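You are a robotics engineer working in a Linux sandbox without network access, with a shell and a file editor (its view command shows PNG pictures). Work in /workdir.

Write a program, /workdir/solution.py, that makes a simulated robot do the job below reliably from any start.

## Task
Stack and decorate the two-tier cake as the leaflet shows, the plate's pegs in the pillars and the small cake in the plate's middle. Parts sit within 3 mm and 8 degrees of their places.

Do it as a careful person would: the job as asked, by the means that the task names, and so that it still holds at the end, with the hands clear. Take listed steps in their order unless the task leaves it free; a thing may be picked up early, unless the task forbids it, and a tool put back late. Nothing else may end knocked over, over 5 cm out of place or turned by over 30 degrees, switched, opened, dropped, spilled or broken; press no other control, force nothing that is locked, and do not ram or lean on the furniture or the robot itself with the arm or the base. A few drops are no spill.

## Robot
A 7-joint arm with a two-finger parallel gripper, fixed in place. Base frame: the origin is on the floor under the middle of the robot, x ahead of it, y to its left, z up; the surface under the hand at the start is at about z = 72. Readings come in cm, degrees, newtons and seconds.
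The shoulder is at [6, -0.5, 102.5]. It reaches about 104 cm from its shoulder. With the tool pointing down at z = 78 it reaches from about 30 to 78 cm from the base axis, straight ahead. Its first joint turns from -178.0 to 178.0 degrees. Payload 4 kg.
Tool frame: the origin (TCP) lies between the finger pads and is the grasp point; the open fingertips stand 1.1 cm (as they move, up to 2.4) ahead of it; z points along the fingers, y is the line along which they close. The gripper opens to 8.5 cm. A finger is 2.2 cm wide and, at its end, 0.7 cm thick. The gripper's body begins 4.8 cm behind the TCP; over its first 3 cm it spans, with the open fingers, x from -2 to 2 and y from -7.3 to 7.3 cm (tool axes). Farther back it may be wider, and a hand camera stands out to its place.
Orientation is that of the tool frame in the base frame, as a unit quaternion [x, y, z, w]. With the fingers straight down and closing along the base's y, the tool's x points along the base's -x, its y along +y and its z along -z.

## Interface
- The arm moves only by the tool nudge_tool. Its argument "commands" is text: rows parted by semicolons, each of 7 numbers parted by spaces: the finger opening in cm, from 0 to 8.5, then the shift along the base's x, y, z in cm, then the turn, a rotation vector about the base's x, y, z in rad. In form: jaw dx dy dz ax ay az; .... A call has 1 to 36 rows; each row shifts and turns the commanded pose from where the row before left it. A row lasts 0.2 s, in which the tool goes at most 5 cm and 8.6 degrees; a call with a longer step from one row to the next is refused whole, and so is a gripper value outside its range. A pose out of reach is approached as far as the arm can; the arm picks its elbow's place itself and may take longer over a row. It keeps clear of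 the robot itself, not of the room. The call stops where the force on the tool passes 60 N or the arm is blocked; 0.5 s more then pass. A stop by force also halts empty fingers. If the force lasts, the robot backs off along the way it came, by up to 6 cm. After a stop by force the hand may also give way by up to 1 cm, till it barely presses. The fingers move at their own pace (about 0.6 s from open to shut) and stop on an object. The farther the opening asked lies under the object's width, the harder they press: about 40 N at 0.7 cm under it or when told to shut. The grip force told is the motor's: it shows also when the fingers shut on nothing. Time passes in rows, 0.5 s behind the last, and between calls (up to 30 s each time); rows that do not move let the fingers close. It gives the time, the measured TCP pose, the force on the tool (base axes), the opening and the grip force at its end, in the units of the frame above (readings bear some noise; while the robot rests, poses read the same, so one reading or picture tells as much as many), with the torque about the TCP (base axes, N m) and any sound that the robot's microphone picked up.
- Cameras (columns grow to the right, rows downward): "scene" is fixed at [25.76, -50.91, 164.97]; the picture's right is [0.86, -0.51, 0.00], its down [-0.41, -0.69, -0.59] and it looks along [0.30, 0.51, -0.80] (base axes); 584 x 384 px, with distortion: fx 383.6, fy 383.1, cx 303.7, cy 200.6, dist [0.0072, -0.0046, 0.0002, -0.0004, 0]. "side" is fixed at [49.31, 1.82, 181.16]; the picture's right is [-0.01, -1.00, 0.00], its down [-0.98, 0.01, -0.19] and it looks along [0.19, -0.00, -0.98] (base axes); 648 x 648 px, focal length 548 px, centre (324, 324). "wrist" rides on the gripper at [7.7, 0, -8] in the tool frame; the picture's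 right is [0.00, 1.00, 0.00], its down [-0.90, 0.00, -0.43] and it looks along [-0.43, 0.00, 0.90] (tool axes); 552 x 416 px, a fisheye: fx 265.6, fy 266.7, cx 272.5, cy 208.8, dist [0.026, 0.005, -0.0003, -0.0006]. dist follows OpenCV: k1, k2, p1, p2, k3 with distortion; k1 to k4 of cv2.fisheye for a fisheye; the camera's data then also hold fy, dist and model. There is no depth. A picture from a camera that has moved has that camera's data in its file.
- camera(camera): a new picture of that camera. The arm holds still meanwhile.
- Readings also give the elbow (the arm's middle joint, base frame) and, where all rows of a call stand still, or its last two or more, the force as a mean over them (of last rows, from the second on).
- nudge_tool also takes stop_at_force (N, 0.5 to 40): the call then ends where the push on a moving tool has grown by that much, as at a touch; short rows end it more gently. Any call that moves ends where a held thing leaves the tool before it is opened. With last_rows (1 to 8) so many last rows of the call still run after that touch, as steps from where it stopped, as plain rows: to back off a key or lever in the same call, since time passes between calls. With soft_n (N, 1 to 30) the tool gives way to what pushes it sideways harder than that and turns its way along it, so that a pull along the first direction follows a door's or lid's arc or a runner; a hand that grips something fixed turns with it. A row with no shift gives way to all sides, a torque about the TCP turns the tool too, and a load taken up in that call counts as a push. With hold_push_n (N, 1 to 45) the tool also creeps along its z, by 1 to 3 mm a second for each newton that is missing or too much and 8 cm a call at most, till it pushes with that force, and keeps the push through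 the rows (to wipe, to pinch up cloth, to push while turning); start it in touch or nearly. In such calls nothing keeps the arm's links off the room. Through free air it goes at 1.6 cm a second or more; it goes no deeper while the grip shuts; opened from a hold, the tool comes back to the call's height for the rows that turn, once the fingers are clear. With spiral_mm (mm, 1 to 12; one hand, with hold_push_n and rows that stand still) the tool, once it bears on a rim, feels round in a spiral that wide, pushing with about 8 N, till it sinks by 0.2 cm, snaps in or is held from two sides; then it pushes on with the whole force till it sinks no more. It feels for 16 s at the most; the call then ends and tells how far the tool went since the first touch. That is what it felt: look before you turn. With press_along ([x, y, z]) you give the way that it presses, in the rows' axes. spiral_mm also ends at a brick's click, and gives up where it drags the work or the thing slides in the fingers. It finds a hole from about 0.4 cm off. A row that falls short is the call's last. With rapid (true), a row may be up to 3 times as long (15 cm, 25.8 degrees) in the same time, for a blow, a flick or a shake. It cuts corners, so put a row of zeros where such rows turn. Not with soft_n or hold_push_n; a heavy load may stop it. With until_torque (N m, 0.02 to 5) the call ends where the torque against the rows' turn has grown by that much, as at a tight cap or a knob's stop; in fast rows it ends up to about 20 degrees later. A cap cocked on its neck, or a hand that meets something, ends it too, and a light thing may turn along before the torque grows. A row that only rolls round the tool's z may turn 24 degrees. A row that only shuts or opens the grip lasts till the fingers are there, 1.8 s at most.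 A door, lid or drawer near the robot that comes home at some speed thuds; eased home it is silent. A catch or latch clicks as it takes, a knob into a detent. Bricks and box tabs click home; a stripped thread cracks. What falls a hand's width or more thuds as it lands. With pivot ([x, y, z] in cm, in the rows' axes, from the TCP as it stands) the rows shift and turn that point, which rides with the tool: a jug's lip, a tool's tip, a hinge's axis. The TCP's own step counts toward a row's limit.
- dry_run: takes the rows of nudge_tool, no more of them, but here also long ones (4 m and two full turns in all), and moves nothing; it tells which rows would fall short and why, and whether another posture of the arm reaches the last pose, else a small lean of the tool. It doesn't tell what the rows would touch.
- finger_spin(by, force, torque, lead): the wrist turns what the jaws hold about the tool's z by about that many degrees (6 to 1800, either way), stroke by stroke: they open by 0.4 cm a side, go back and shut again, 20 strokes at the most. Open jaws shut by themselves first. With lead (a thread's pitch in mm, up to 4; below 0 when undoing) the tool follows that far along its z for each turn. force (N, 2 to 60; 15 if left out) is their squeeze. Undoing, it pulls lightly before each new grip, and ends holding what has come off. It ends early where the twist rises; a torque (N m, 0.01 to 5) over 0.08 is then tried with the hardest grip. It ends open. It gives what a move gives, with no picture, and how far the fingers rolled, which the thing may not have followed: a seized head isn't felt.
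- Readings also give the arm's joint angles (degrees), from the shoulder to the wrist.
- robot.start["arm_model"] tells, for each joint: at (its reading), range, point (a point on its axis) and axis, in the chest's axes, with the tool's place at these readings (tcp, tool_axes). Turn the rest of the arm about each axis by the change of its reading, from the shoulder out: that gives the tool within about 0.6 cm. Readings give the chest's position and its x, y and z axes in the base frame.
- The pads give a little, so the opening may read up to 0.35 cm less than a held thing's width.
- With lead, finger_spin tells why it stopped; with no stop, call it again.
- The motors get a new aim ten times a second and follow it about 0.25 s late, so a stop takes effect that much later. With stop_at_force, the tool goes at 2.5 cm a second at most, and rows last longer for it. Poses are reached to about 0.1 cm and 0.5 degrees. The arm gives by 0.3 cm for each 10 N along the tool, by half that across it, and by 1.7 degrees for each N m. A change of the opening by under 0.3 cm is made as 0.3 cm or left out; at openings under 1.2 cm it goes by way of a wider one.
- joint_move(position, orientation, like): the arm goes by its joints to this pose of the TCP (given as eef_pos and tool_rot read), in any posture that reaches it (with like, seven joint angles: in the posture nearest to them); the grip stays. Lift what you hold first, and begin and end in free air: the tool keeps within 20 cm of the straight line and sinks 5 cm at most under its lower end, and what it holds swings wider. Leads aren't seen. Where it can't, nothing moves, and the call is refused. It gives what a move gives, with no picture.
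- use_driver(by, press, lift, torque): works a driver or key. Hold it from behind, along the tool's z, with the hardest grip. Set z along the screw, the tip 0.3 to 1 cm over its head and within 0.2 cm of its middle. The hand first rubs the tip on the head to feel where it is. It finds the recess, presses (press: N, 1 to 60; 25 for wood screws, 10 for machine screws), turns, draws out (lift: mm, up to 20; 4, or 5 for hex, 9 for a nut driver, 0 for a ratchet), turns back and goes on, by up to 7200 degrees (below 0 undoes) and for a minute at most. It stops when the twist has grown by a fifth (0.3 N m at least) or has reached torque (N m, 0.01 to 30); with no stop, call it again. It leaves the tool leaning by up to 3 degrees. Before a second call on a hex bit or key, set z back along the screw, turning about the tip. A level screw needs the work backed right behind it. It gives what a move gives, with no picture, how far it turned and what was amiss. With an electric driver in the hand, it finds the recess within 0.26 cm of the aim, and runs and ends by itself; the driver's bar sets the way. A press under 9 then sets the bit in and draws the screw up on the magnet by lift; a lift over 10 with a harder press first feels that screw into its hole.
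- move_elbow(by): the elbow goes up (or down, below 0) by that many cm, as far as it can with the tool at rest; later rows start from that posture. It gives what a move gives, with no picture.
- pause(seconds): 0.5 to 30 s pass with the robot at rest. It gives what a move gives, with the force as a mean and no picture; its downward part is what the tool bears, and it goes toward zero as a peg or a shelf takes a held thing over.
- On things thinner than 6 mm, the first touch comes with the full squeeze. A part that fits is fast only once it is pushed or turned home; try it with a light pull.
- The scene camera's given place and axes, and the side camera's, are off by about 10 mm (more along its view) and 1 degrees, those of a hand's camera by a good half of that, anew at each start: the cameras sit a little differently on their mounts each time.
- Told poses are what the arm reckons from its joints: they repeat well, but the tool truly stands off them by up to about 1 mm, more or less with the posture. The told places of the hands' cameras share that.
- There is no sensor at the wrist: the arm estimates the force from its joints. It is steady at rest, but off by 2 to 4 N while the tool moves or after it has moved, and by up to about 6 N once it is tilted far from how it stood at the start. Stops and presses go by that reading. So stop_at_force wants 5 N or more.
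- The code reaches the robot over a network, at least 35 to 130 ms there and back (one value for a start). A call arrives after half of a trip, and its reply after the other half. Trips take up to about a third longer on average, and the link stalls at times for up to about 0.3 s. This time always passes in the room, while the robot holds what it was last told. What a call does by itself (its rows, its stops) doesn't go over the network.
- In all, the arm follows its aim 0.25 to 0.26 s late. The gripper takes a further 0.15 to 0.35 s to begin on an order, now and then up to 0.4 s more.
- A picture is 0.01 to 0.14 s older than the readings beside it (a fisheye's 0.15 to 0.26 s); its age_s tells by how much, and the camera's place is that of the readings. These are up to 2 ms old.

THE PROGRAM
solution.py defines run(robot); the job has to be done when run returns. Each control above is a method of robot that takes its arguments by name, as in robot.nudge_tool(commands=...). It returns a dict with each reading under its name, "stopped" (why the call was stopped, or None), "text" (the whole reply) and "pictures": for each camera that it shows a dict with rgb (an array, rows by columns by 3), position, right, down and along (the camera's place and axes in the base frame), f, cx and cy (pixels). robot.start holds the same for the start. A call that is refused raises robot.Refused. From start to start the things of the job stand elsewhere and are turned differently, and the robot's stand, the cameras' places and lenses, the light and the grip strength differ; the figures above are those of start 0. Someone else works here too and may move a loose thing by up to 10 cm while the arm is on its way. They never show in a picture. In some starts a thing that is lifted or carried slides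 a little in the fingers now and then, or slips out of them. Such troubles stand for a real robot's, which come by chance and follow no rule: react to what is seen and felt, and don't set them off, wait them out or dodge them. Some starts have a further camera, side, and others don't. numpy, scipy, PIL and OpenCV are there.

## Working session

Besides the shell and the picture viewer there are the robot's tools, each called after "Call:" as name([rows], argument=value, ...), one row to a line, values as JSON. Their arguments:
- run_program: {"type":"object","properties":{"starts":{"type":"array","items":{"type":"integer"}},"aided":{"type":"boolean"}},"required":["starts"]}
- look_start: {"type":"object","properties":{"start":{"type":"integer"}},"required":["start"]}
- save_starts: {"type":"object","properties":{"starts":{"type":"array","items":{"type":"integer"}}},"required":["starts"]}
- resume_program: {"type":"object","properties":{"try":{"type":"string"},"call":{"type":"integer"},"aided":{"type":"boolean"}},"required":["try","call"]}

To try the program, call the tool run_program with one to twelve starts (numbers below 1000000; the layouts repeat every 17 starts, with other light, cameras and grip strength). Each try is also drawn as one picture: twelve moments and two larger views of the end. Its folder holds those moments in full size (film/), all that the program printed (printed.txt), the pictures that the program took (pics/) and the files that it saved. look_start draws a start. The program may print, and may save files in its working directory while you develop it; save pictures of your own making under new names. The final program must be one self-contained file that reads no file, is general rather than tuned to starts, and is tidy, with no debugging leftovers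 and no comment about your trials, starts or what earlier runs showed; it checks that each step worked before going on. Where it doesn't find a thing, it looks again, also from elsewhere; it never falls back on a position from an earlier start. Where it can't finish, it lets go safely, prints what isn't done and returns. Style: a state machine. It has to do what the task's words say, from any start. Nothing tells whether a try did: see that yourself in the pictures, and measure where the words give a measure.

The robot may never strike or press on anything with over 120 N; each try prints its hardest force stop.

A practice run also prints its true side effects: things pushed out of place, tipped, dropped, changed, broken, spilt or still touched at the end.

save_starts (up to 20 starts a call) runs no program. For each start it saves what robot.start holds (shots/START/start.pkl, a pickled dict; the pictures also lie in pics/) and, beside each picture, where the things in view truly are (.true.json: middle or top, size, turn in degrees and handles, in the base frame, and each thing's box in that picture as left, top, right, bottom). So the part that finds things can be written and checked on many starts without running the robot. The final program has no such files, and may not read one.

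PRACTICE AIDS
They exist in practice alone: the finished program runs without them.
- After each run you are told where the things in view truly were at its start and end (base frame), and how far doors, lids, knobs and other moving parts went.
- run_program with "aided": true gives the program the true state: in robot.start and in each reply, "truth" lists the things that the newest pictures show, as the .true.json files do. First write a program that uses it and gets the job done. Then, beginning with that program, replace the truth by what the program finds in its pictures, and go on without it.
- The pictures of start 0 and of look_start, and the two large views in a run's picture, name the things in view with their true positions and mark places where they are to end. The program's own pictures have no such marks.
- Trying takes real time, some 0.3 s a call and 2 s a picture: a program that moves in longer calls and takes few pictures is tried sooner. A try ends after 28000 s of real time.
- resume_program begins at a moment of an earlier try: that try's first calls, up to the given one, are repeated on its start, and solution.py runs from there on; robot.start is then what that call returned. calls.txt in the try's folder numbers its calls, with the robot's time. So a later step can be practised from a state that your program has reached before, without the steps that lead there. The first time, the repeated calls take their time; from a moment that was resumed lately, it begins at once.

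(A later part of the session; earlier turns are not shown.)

Call:
run_program(starts=[161,162,163,164,165,166,167,168,169,170])

```text
start 161: the program ran to its end; ended at 1192 s after 754 calls; force stops 0; side effects: none; picture: runs/075_start161/film.png
truly, at the start (base frame, cm): large iced cake middle [51.8, -3.8, 76.8], turned 87.0 degrees; cake pillar middle [56.2, 29.0, 74.1], turned 142.0 degrees; cake pillar middle [57.9, 22.6, 74.1], turned -16.0 degrees; cake pillar middle [51.2, 15.8, 74.1], turned 122.0 degrees; cake pillar middle [56.4, 9.7, 74.1], turned -59.0 degrees; sugar rose middle [50.8, -35.1, 75.3], turned 97.0 degrees; separator plate middle [41.9, 21.7, 73.7], turned -55.0 degrees; small iced cake middle [56.3, -24.9, 75.6], turned 157.0 degrees; sugar wreath middle [58.1, -37.2, 73.6], turned -27.0 degrees; heart topper middle [41.7, -38.9, 73.3], turned 171.0 degrees; green prep board middle [49.1, -3.5, 73.6], turned -92.0 degrees; two-tier cake leaflet middle [82.4, 10.2, 100.6], turned -85.0 degrees
truly, at the end (base frame, cm): large iced cake middle [52.0, -3.5, 76.8], turned 87.0 degrees; cake pillar middle [48.8, 0.1, 82.7], turned 50.0 degrees; cake pillar middle [48.5, -6.7, 82.7], turned 155.0 degrees; cake pillar middle [55.3, -7.0, 82.7], turned -26.0 degrees; cake pillar middle [55.6, -0.2, 82.7], turned 159.0 degrees; sugar rose middle [52.0, -3.5, 81.0], turned 157.0 degrees; separator plate middle [52.1, -3.5, 86.4], turned -93.0 degrees; small iced cake middle [52.1, -3.4, 89.8], turned 175.0 degrees; sugar wreath middle [52.1, -3.5, 93.1], turned 36.0 degrees; heart topper middle [52.1, -3.4, 94.2], turned 177.0 degrees; two-tier cake leaflet middle [82.4, 10.2, 100.6], turned -85.0 degrees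; green prep board middle [49.3, -3.1, 73.6], turned -92.0 degrees
truly, parts that move: pasta roller crank turns from 0 (shut) to 360 (open) degrees: -0 at the start, -0 to -0 on the way, -0 at the end; cooking apple basket slides from 0 (shut) to 250 (open) mm: 0 at the start, 0 to 0 on the way, 0 at the end; pasta roller front roll turns from 0 (shut) to 360 (open) degrees: 0 at the start, 0 to 0 on the way, 0 at the end; pasta roller back roll turns from 0 (shut) to 360 (open) degrees: -0 at the start, -0 to -0 on the way, -0 at the end
Setback: the pillar has slid in the fingers.
Setback: the pillar has slid in the fingers.
Setback: the pillar has slid in the fingers.
The cake is stacked and decorated.

start 162: the program ran to its end; ended at 1457 s after 974 calls; force stops 0; side effects: none; picture: runs/075_start162/film.png
truly, at the start (base frame, cm): large iced cake middle [57.5, -2.5, 76.8], turned -90.0 degrees; cake pillar middle [68.5, 29.0, 77.2], turned -90.0 degrees; cake pillar middle [62.6, 31.7, 74.0], turned -156.0 degrees; cake pillar middle [64.3, 18.2, 74.1], turned 150.0 degrees; cake pillar middle [69.5, 15.4, 74.1], turned -59.0 degrees; sugar rose middle [69.0, -27.9, 75.3], turned -109.0 degrees; separator plate middle [50.7, 21.1, 73.7], turned 166.0 degrees; small iced cake middle [43.1, -29.1, 75.6], turned -174.0 degrees; sugar wreath middle [68.2, -35.6, 73.6], turned -180.0 degrees; heart topper middle [63.8, -22.7, 73.7], turned 171.0 degrees; sugared doughnut middle [57.8, -61.9, 88.8]; sugared doughnut middle [67.0, -62.1, 88.8]; green prep board middle [59.0, -2.5, 73.6], turned -90.0 degrees
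truly, at the end (base frame, cm): large iced cake middle [57.7, -2.3, 76.8], turned -90.0 degrees; cake pillar middle [61.1, -5.7, 82.7], turned -76.0 degrees; cake pillar middle [61.1, 1.1, 82.7], turned 35.0 degrees; cake pillar middle [54.3, -5.8, 82.7], turned 114.0 degrees; cake pillar middle [54.3, 1.0, 82.7], turned 69.0 degrees; sugar rose middle [57.7, -2.3, 81.0], turned -33.0 degrees; separator plate middle [57.7, -2.4, 86.4], turned -180.0 degrees; small iced cake middle [57.6, -2.3, 89.8], turned -177.0 degrees; sugar wreath middle [57.7, -2.3, 93.1], turned -179.0 degrees; heart topper middle [57.6, -2.3, 94.2], turned -1.0 degrees; two-tier cake leaflet middle [93.3, 4.9, 100.6], turned -85.0 degrees; green prep board middle [59.2, -2.4, 73.6], turned -90.0 degrees
truly, parts that move: pasta roller crank turns from 0 (shut) to 360 (open) degrees: -0 at the start, -0 to -0 on the way, -0 at the end; pasta roller back roll turns from 0 (shut) to 360 (open) degrees: -0 at the start, -0 to -0 on the way, -0 at the end; pasta roller front roll turns from 0 (shut) to 360 (open) degrees: 0 at the start, 0 to 0 on the way, 0 at the end; cooking apple basket slides from 0 (shut) to 250 (open) mm: 0 at the start, 0 to 0 on the way, 0 at the end
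Setback: the arm stopped on its way (the held thing left the tool; the commanded pose is now the measured one).
The cake is stacked and decorated.

start 163: the program ran to its end; ended at 1215 s after 832 calls; force stops 0; side effects: none; picture: runs/075_start163/film.png
truly, at the start (base frame, cm): large iced cake middle [61.5, -0.2, 76.8], turned 172.0 degrees; cake pillar middle [62.2, 31.3, 77.2], turned -89.0 degrees; cake pillar middle [54.9, 18.7, 74.1], turned 32.0 degrees; cake pillar middle [66.6, 19.1, 74.1], turned -22.0 degrees; cake pillar middle [58.8, 26.2, 74.1], turned -111.0 degrees; sugar rose middle [48.1, -16.5, 75.3], turned -34.0 degrees; separator plate middle [42.8, 24.5, 73.7], turned -48.0 degrees; small iced cake middle [45.6, -30.3, 75.6], turned -98.0 degrees; sugar wreath middle [40.1, -18.9, 73.6], turned 88.0 degrees; heart topper middle [61.9, -24.9, 73.7], turned -23.0 degrees; green prep board middle [53.5, -0.4, 73.6], turned -89.0 degrees
truly, at the end (base frame, cm): large iced cake middle [61.6, 0.0, 76.8], turned 172.0 degrees; cake pillar middle [57.8, -2.8, 82.7], turned -99.0 degrees; cake pillar middle [65.5, 2.9, 82.7], turned 60.0 degrees; cake pillar middle [64.5, -3.9, 82.7], turned -32.0 degrees; cake pillar middle [58.8, 3.9, 82.7], turned 28.0 degrees; sugar rose middle [61.6, 0.0, 81.0], turned -14.0 degrees; separator plate middle [61.7, 0.1, 86.4], turned -99.0 degrees; small iced cake middle [61.7, 0.0, 89.8], turned -110.0 degrees; sugar wreath middle [61.7, 0.1, 93.1], turned 124.0 degrees; heart topper middle [61.7, 0.0, 94.2], turned 171.0 degrees; two-tier cake leaflet middle [88.6, 8.2, 100.7], turned -80.0 degrees; pasta roller crank middle [85.3, -24.5, 92.8], turned to -0.0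 degrees (shut 0.0, open 360.0); green prep board middle [53.5, -0.2, 73.6], turned -89.0 degrees
truly, parts that move: pasta roller crank turns from 0 (shut) to 360 (open) degrees: -0 at the start, -0 to -0 on the way, -0 at the end; cooking apple basket slides from 0 (shut) to 250 (open) mm: 0 at the start, 0 to 0 on the way, 0 at the end; pasta roller front roll turns from 0 (shut) to 360 (open) degrees: 0 at the start, 0 to 0 on the way, 0 at the end; pasta roller back roll turns from 0 (shut) to 360 (open) degrees: -0 at the start, -0 to -0 on the way, -0 at the end
The cake is stacked and decorated.

start 164: the program ran to its end; ended at 1617 s after 1095 calls; force stops 0; side effects: none; picture: runs/075_start164/film.png
truly, at the start (base frame, cm): large iced cake middle [58.5, -8.5, 76.8], turned 87.0 degrees; cake pillar middle [72.1, -8.5, 74.1], turned 8.0 degrees; cake pillar middle [75.0, 17.7, 74.1], turned 1.0 degrees; cake pillar middle [74.3, 7.8, 74.1], turned -66.0 degrees; cake pillar middle [71.9, 12.7, 74.1], turned 28.0 degrees; sugar rose middle [75.0, -1.3, 75.3], turned 144.0 degrees; separator plate middle [54.0, 16.0, 73.7], turned -101.0 degrees; small iced cake middle [53.7, -29.5, 75.6], turned -125.0 degrees; sugar wreath middle [73.6, -42.6, 73.6], turned 6.0 degrees; heart topper middle [74.0, -22.5, 73.7], turned 41.0 degrees
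truly, at the end (base frame, cm): large iced cake middle [58.9, -8.4, 76.8], turned 87.0 degrees; cake pillar middle [55.7, -4.8, 82.7], turned 56.0 degrees; cake pillar middle [55.3, -11.6, 82.7], turned 140.0 degrees; cake pillar middle [62.5, -5.2, 82.7], turned 57.0 degrees; cake pillar middle [62.1, -12.0, 82.7], turned 148.0 degrees; sugar rose middle [58.9, -8.5, 81.0], turned 171.0 degrees; separator plate middle [59.0, -8.4, 86.4], turned -93.0 degrees; small iced cake middle [59.1, -8.4, 89.8], turned -125.0 degrees; sugar wreath middle [59.1, -8.4, 93.1], turned 4.0 degrees; heart topper middle [59.1, -8.4, 94.2], turned -4.0 degrees
truly, parts that move: pasta roller crank turns from 0 (shut) to 360 (open) degrees: -0 at the start, -0 to -0 on the way, -0 at the end; pasta roller front roll turns from 0 (shut) to 360 (open) degrees: 0 at the start, 0 to 0 on the way, 0 at the end; pasta roller back roll turns from 0 (shut) to 360 (open) degrees: -0 at the start, -0 to -0 on the way, -0 at the end; cooking apple basket slides from 0 (shut) to 250 (open) mm: 0 at the start, 0 to 0 on the way, 0 at the end
Setback: the pillar does not go in.
Setback: the pillar does not go in.
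Setback: the pillar does not go in.
Setback: the pillar does not go in.
Setback: the pillar does not go in.
Setback: the pillar has slid in the fingers.
Setback: the heart has slid in the fingers.
The cake is stacked and decorated.

start 165: the program ran to its end; ended at 1323 s after 944 calls; force stops 0; side effects: none; picture: runs/075_start165/film.png
truly, at the start (base frame, cm): large iced cake middle [61.5, -6.4, 76.8], turned -93.0 degrees; cake pillar middle [66.9, 9.5, 74.1], turned 156.0 degrees; cake pillar middle [71.5, 17.5, 74.1], turned -37.0 degrees; cake pillar middle [73.6, 12.4, 77.2], turned -93.0 degrees; cake pillar middle [71.0, 7.4, 74.1], turned 8.0 degrees; sugar rose middle [49.1, -28.6, 75.3], turned -24.0 degrees; separator plate middle [53.1, 15.0, 73.7], turned -117.0 degrees; small iced cake middle [59.9, -38.1, 75.6], turned -99.0 degrees; sugar wreath middle [70.5, -31.9, 73.6], turned -93.0 degrees; heart topper middle [65.0, -23.2, 73.7], turned 121.0 degrees; green prep board middle [63.0, -6.5, 73.6], turned -93.0 degrees; sugared doughnut middle [62.8, -61.9, 88.8]
truly, at the end (base frame, cm): large iced cake middle [61.5, -6.1, 76.8], turned -94.0 degrees; cake pillar middle [57.9, -9.3, 82.7], turned 20.0 degrees; cake pillar middle [65.1, -3.0, 82.7], turned 63.0 degrees; cake pillar middle [64.7, -9.7, 82.7], turned -49.0 degrees; cake pillar middle [58.3, -2.6, 82.7], turned 67.0 degrees; sugar rose middle [61.5, -6.2, 81.0], turned -12.0 degrees; separator plate middle [61.5, -6.2, 86.4], turned -93.0 degrees; small iced cake middle [61.5, -6.2, 89.8], turned -78.0 degrees; sugar wreath middle [61.5, -6.2, 93.1], turned -82.0 degrees; heart topper middle [61.5, -6.2, 94.2], turned -3.0 degrees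; green prep board middle [63.0, -6.1, 73.6], turned -93.0 degrees
truly, parts that move: pasta roller crank turns from 0 (shut) to 360 (open) degrees: -0 at the start, -0 to -0 on the way, -0 at the end; cooking apple basket slides from 0 (shut) to 250 (open) mm: 0 at the start, 0 to 0 on the way, 0 at the end
Setback: the fingers met something beside the pillar.
Setback: the fingers met something beside the pillar.
The cake is stacked and decorated.

start 166: the program ran to its end; ended at 1254 s after 888 calls; force stops 0; side effects: none; picture: runs/075_start166/film.png
truly, at the start (base frame, cm): large iced cake middle [54.2, -9.8, 76.8], turned 150.0 degrees; cake pillar middle [36.7, 6.7, 74.1], turned 92.0 degrees; cake pillar middle [59.4, 15.4, 77.2], turned -89.0 degrees; cake pillar middle [54.7, 15.8, 74.1], turned 3.0 degrees; cake pillar middle [36.3, 2.5, 74.1], turned -72.0 degrees; sugar rose middle [43.4, -29.2, 75.3], turned -36.0 degrees; separator plate middle [39.0, 19.9, 73.7], turned -20.0 degrees; small iced cake middle [35.0, -42.1, 75.6], turned -135.0 degrees; sugar wreath middle [59.8, -34.3, 73.6], turned -173.0 degrees; heart topper middle [53.0, -39.1, 73.7], turned -18.0 degrees; sugared doughnut middle [47.8, -66.9, 88.8]; green prep board middle [48.7, -10.3, 73.6], turned -89.0 degrees
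truly, at the end (base frame, cm): large iced cake middle [54.2, -9.7, 76.8], turned 150.0 degrees; cake pillar middle [53.0, -5.1, 82.7], turned 54.0 degrees; cake pillar middle [58.9, -8.5, 82.7], turned -158.0 degrees; cake pillar middle [55.5, -14.4, 82.7], turned 89.0 degrees; cake pillar middle [49.6, -11.0, 82.7], turned 104.0 degrees; sugar rose middle [54.3, -9.8, 81.0], turned -19.0 degrees; separator plate middle [54.2, -9.7, 86.4], turned -30.0 degrees; small iced cake middle [54.3, -9.6, 89.8], turned -143.0 degrees; sugar wreath middle [54.3, -9.6, 93.1], turned -165.0 degrees; heart topper middle [54.3, -9.6, 94.2], turned 150.0 degrees; two-tier cake leaflet middle [82.5, -1.6, 100.6], turned -89.0 degrees; green prep board middle [48.7, -10.2, 73.6], turned -89.0 degrees
truly, parts that move: pasta roller crank turns from 0 (shut) to 360 (open) degrees: -0 at the start, -0 to -0 on the way, -0 at the end; pasta roller front roll turns from 0 (shut) to 360 (open) degrees: 0 at the start, 0 to 0 on the way, 0 at the end; pasta roller back roll turns from 0 (shut) to 360 (open) degrees: -0 at the start, -0 to -0 on the way, -0 at the end; cooking apple basket slides from 0 (shut) to 250 (open) mm: 0 at the start, 0 to 0 on the way, 0 at the end
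Setback: the pillar has slid in the fingers.
Setback: the wreath has slid in the fingers.
Setback: the wreath has slid in the fingers.
Setback: the heart has slipped out.
The cake is stacked and decorated.

start 167: the program ran to its end; ended at 1354 s after 874 calls; force stops 0; side effects: none; picture: runs/075_start167/film.png
truly, at the start (base frame, cm): large iced cake middle [51.9, -7.7, 76.8], turned -90.0 degrees; cake pillar middle [62.5, 7.8, 74.1], turned 138.0 degrees; cake pillar middle [64.3, 17.9, 77.2], turned -90.0 degrees; cake pillar middle [59.3, 26.7, 74.0], turned -177.0 degrees; cake pillar middle [59.8, 19.0, 74.1], turned -28.0 degrees; sugar rose middle [52.0, -33.4, 75.3], turned 98.0 degrees; separator plate middle [42.9, 18.3, 73.7], turned 124.0 degrees; small iced cake middle [40.4, -37.2, 75.6], turned -153.0 degrees; sugar wreath middle [59.2, -31.4, 73.6], turned -45.0 degrees; heart topper middle [64.0, -22.1, 76.9], turned -90.0 degrees; green prep board middle [53.4, -7.7, 73.6], turned -90.0 degrees
truly, at the end (base frame, cm): large iced cake middle [52.1, -7.6, 76.8], turned -89.0 degrees; cake pillar middle [48.7, -4.2, 82.7], turned 15.0 degrees; cake pillar middle [55.5, -4.2, 82.7], turned -135.0 degrees; cake pillar middle [55.6, -10.9, 82.7], turned 109.0 degrees; cake pillar middle [48.8, -11.0, 82.7], turned 155.0 degrees; sugar rose middle [52.1, -7.6, 81.0], turned 163.0 degrees; separator plate middle [52.1, -7.5, 86.4], turned 91.0 degrees; small iced cake middle [52.1, -7.5, 89.8], turned -154.0 degrees; sugar wreath middle [52.1, -7.5, 93.1], turned -56.0 degrees; heart topper middle [52.1, -7.5, 94.2], turned -180.0 degrees; green prep board middle [53.5, -7.5, 73.6], turned -90.0 degrees
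truly, parts that move: pasta roller crank turns from 0 (shut) to 360 (open) degrees: -0 at the start, -0 to -0 on the way, -0 at the end; cooking apple basket slides from 0 (shut) to 250 (open) mm: 0 at the start, 0 to 0 on the way, 0 at the end; pasta roller front roll turns from 0 (shut) to 360 (open) degrees: 0 at the start, 0 to 0 on the way, 0 at the end; pasta roller back roll turns from 0 (shut) to 360 (open) degrees: -0 at the start, -0 to -0 on the way, -0 at the end
Setback: the rose is not where it was.
Setback: the pillar has slid in the fingers.
Setback: the pillar has slid in the fingers.
Setback: the wreath has slid in the fingers.
The cake is stacked and decorated.

start 168: the program ran to its end; ended at 1254 s after 823 calls; force stops 0; side effects: none; picture: runs/075_start168/film.png
truly, at the start (base frame, cm): large iced cake middle [57.5, 2.5, 76.8], turned -90.0 degrees; cake pillar middle [68.0, 28.1, 74.1], turned 20.0 degrees; cake pillar middle [68.4, 36.4, 74.1], turned -85.0 degrees; cake pillar middle [62.4, 22.6, 74.1], turned -66.0 degrees; cake pillar middle [61.8, 31.8, 74.1], turned -77.0 degrees; sugar rose middle [56.5, -34.2, 74.3], turned -107.0 degrees; separator plate middle [44.4, 29.5, 73.7], turned -132.0 degrees; small iced cake middle [48.2, -24.8, 75.6], turned -7.0 degrees; sugar wreath middle [63.8, -22.4, 73.6], turned -126.0 degrees; heart topper middle [69.1, -30.5, 73.7], turned -88.0 degrees
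truly, at the end (base frame, cm): large iced cake middle [57.9, 2.8, 76.8], turned -90.0 degrees; cake pillar middle [54.5, -0.6, 82.7], turned -72.0 degrees; cake pillar middle [54.4, 6.1, 82.7], turned 171.0 degrees; cake pillar middle [61.2, -0.6, 82.7], turned 114.0 degrees; cake pillar middle [61.2, 6.2, 82.7], turned 24.0 degrees; sugar rose middle [57.8, 2.8, 81.0], turned -80.0 degrees; separator plate middle [57.8, 2.8, 86.4], turned -180.0 degrees; small iced cake middle [57.8, 2.9, 89.8], turned -3.0 degrees; sugar wreath middle [57.8, 2.9, 93.1], turned -108.0 degrees; heart topper middle [57.8, 2.9, 94.2], turned -180.0 degrees; green prep board middle [59.3, 2.9, 73.6], turned -90.0 degrees
truly, parts that move: pasta roller crank turns from 0 (shut) to 360 (open) degrees: -0 at the start, -0 to -0 on the way, -0 at the end; cooking apple basket slides from 0 (shut) to 250 (open) mm: 0 at the start, 0 to 0 on the way, 0 at the end; pasta roller front roll turns from 0 (shut) to 360 (open) degrees: 0 at the start, 0 to 0 on the way, 0 at the end; pasta roller back roll turns from 0 (shut) to 360 (open) degrees: -0 at the start, -0 to -0 on the way, -0 at the end
The cake is stacked and decorated.

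start 169: the program ran to its end; ended at 1301 s after 885 calls; force stops 0; side effects: none; picture: runs/075_start169/film.png
truly, at the start (base frame, cm): large iced cake middle [50.8, -10.6, 76.8], turned -91.0 degrees; cake pillar middle [51.4, 14.4, 74.1], turned 147.0 degrees; cake pillar middle [53.6, 22.8, 74.0], turned 175.0 degrees; cake pillar middle [59.2, 11.0, 74.1], turned 125.0 degrees; cake pillar middle [57.8, 22.2, 74.1], turned -8.0 degrees; sugar rose middle [58.3, -25.3, 75.3], turned 58.0 degrees; separator plate middle [39.8, 9.4, 73.7], turned 83.0 degrees; small iced cake middle [46.4, -39.4, 75.6], turned -55.0 degrees; sugar wreath middle [62.6, -43.8, 73.6], turned -52.0 degrees; heart topper middle [50.2, -29.7, 73.7], turned -92.0 degrees; green prep board middle [52.3, -10.6, 73.6], turned -91.0 degrees
truly, at the end (base frame, cm): large iced cake middle [50.9, -10.5, 76.8], turned -91.0 degrees; cake pillar middle [54.3, -13.9, 82.7], turned 102.0 degrees; cake pillar middle [54.4, -7.1, 82.7], turned 55.0 degrees; cake pillar middle [47.6, -7.0, 82.7], turned 62.0 degrees; cake pillar middle [47.5, -13.8, 82.7], turned 142.0 degrees; sugar rose middle [50.9, -10.5, 81.0], turned 29.0 degrees; separator plate middle [50.9, -10.4, 86.4], turned 89.0 degrees; small iced cake middle [50.8, -10.4, 89.8], turned -60.0 degrees; sugar wreath middle [50.8, -10.5, 93.1], turned -56.0 degrees; heart topper middle [50.8, -10.4, 94.2], turned -2.0 degrees; green prep board middle [52.4, -10.5, 73.6], turned -91.0 degrees
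truly, parts that move: pasta roller crank turns from 0 (shut) to 360 (open) degrees: -0 at the start, -0 to -0 on the way, -0 at the end; cooking apple basket slides from 0 (shut) to 250 (open) mm: 0 at the start, 0 to 0 on the way, 0 at the end; pasta roller front roll turns from 0 (shut) to 360 (open) degrees: 0 at the start, 0 to 0 on the way, 0 at the end; pasta roller back roll turns from 0 (shut) to 360 (open) degrees: -0 at the start, -0 to -0 on the way, -0 at the end
Setback: the rose is not where it was.
Setback: the rose has slid in the fingers.
Setback: the pillar has slid in the fingers.
Setback: the pillar does not go in.
The cake is stacked and decorated.

start 170: the program ran to its end; ended at 1324 s after 889 calls; force stops 0; side effects: none; picture: runs/075_start170/film.png
truly, at the start (base frame, cm): large iced cake middle [72.5, -3.7, 76.8], turned -4.0 degrees; cake pillar middle [70.9, 10.8, 74.1], turned 157.0 degrees; cake pillar middle [68.9, 21.9, 74.1], turned -133.0 degrees; cake pillar middle [57.8, -6.9, 74.1], turned -88.0 degrees; cake pillar middle [52.1, -4.7, 74.1], turned 131.0 degrees; sugar rose middle [59.0, -26.9, 75.3], turned 50.0 degrees; separator plate middle [50.0, 21.4, 73.7], turned -135.0 degrees; small iced cake middle [58.4, -39.6, 75.6], turned -118.0 degrees; sugar wreath middle [73.0, -36.6, 73.6], turned 149.0 degrees; heart topper middle [52.2, -19.8, 73.7], turned 122.0 degrees; green prep board middle [64.4, -3.0, 73.6], turned -90.0 degrees
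truly, at the end (base frame, cm): large iced cake middle [72.6, -3.5, 76.8], turned -4.0 degrees; cake pillar middle [75.8, -7.1, 82.7], turned 155.0 degrees; cake pillar middle [76.2, -0.3, 82.7], turned 49.0 degrees; cake pillar middle [69.5, 0.2, 82.7], turned 96.0 degrees; cake pillar middle [69.0, -6.6, 82.7], turned 138.0 degrees; sugar rose middle [72.6, -3.5, 81.0], turned 123.0 degrees; separator plate middle [72.6, -3.5, 86.4], turned 176.0 degrees; small iced cake middle [72.6, -3.5, 89.8], turned -149.0 degrees; sugar wreath middle [72.6, -3.6, 93.1], turned 171.0 degrees; heart topper middle [72.6, -3.5, 94.2], turned 87.0 degrees; two-tier cake leaflet middle [95.7, 3.1, 100.5], turned -93.0 degrees; green prep board middle [64.5, -2.7, 73.6], turned -90.0 degrees; pasta roller crank middle [95.3, -29.5, 92.8], turned to -0.0 degrees (shut 0.0, open 360.0)
truly, parts that move: pasta roller crank turns from 0 (shut) to 360 (open) degrees: -0 at the start, -0 to -0 on the way, -0 at the end; pasta roller front roll turns from 0 (shut) to 360 (open) degrees: 0 at the start, 0 to 0 on the way, 0 at the end; cooking apple basket slides from 0 (shut) to 250 (open) mm: 0 at the start, 0 to 0 on the way, 0 at the end
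Setback: the hand met something beside the small cake.
Setback: the hand met something beside the small cake.
The cake is stacked and decorated.
```

View /workdir/runs/075_start164/film.png

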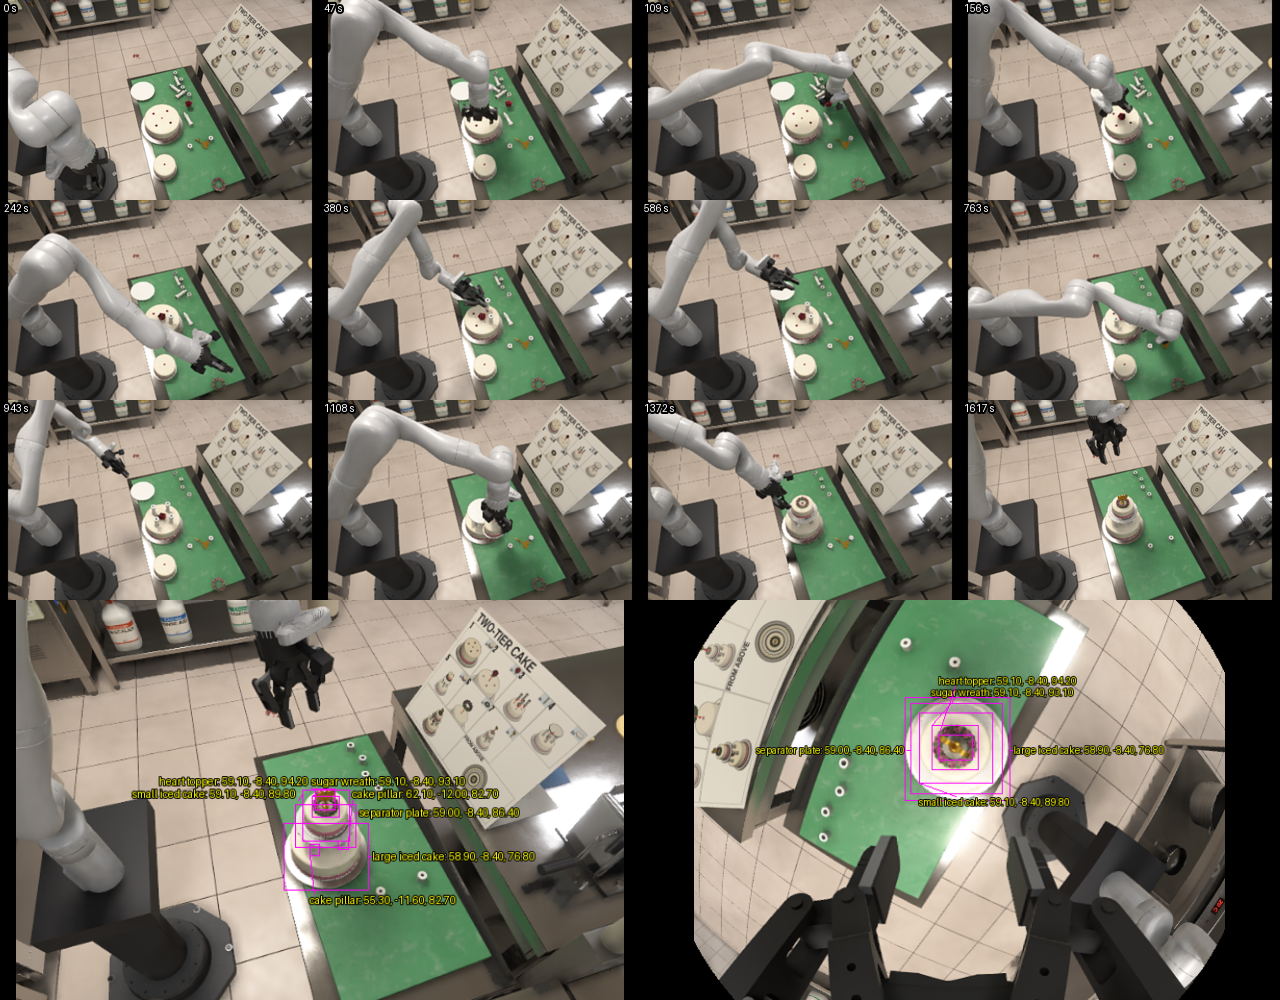

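```bash
cd /workdir && md5sum solution.py runs/075_start170/solution.py && sed -n 1,24p solution.py && grep -nE "open\(|pickle|imwrite|imread|truth|\.save|TODO|debug|trial|start [0-9]" solution.py; grep -n "print(" solution.py; awk 'length>120' solution.py | wc -l
```

```text
d1eac9cc8cee1f77302613c57c0a9390  solution.py
d1eac9cc8cee1f77302613c57c0a9390  runs/075_start170/solution.py
"""Stack and decorate the two-tier cake with one arm and its wrist camera.

The job is a state machine (class Job). Lengths are in cm, in the robot's base frame
unless a frame is named. A part's own frame has its origin in the middle of its foot
and its z along its upright axis.
"""
import itertools
import math
from dataclasses import dataclass, replace

import cv2
import numpy as np
from scipy.optimize import least_squares
from scipy.spatial.transform import Rotation


class Setback(Exception):
    """A step did not work out; the state machine looks again and retries it."""


# ---------------------------------------------------------------------- geometry

EX, EY, UP = np.eye(3)

537:    def open(self):
2586:    def _lower_and_open(self):
2474:                print(f'Setback: {trouble}.')
2541:            print(f'Setback: the {self.part.kind.name} does not sit in its place.')
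2575:                print(f'Setback: {trouble}.')
2578:        print('Not done: ' + ', '.join(left) + '.' if left else 'The cake is stacked and decorated.')
0
```

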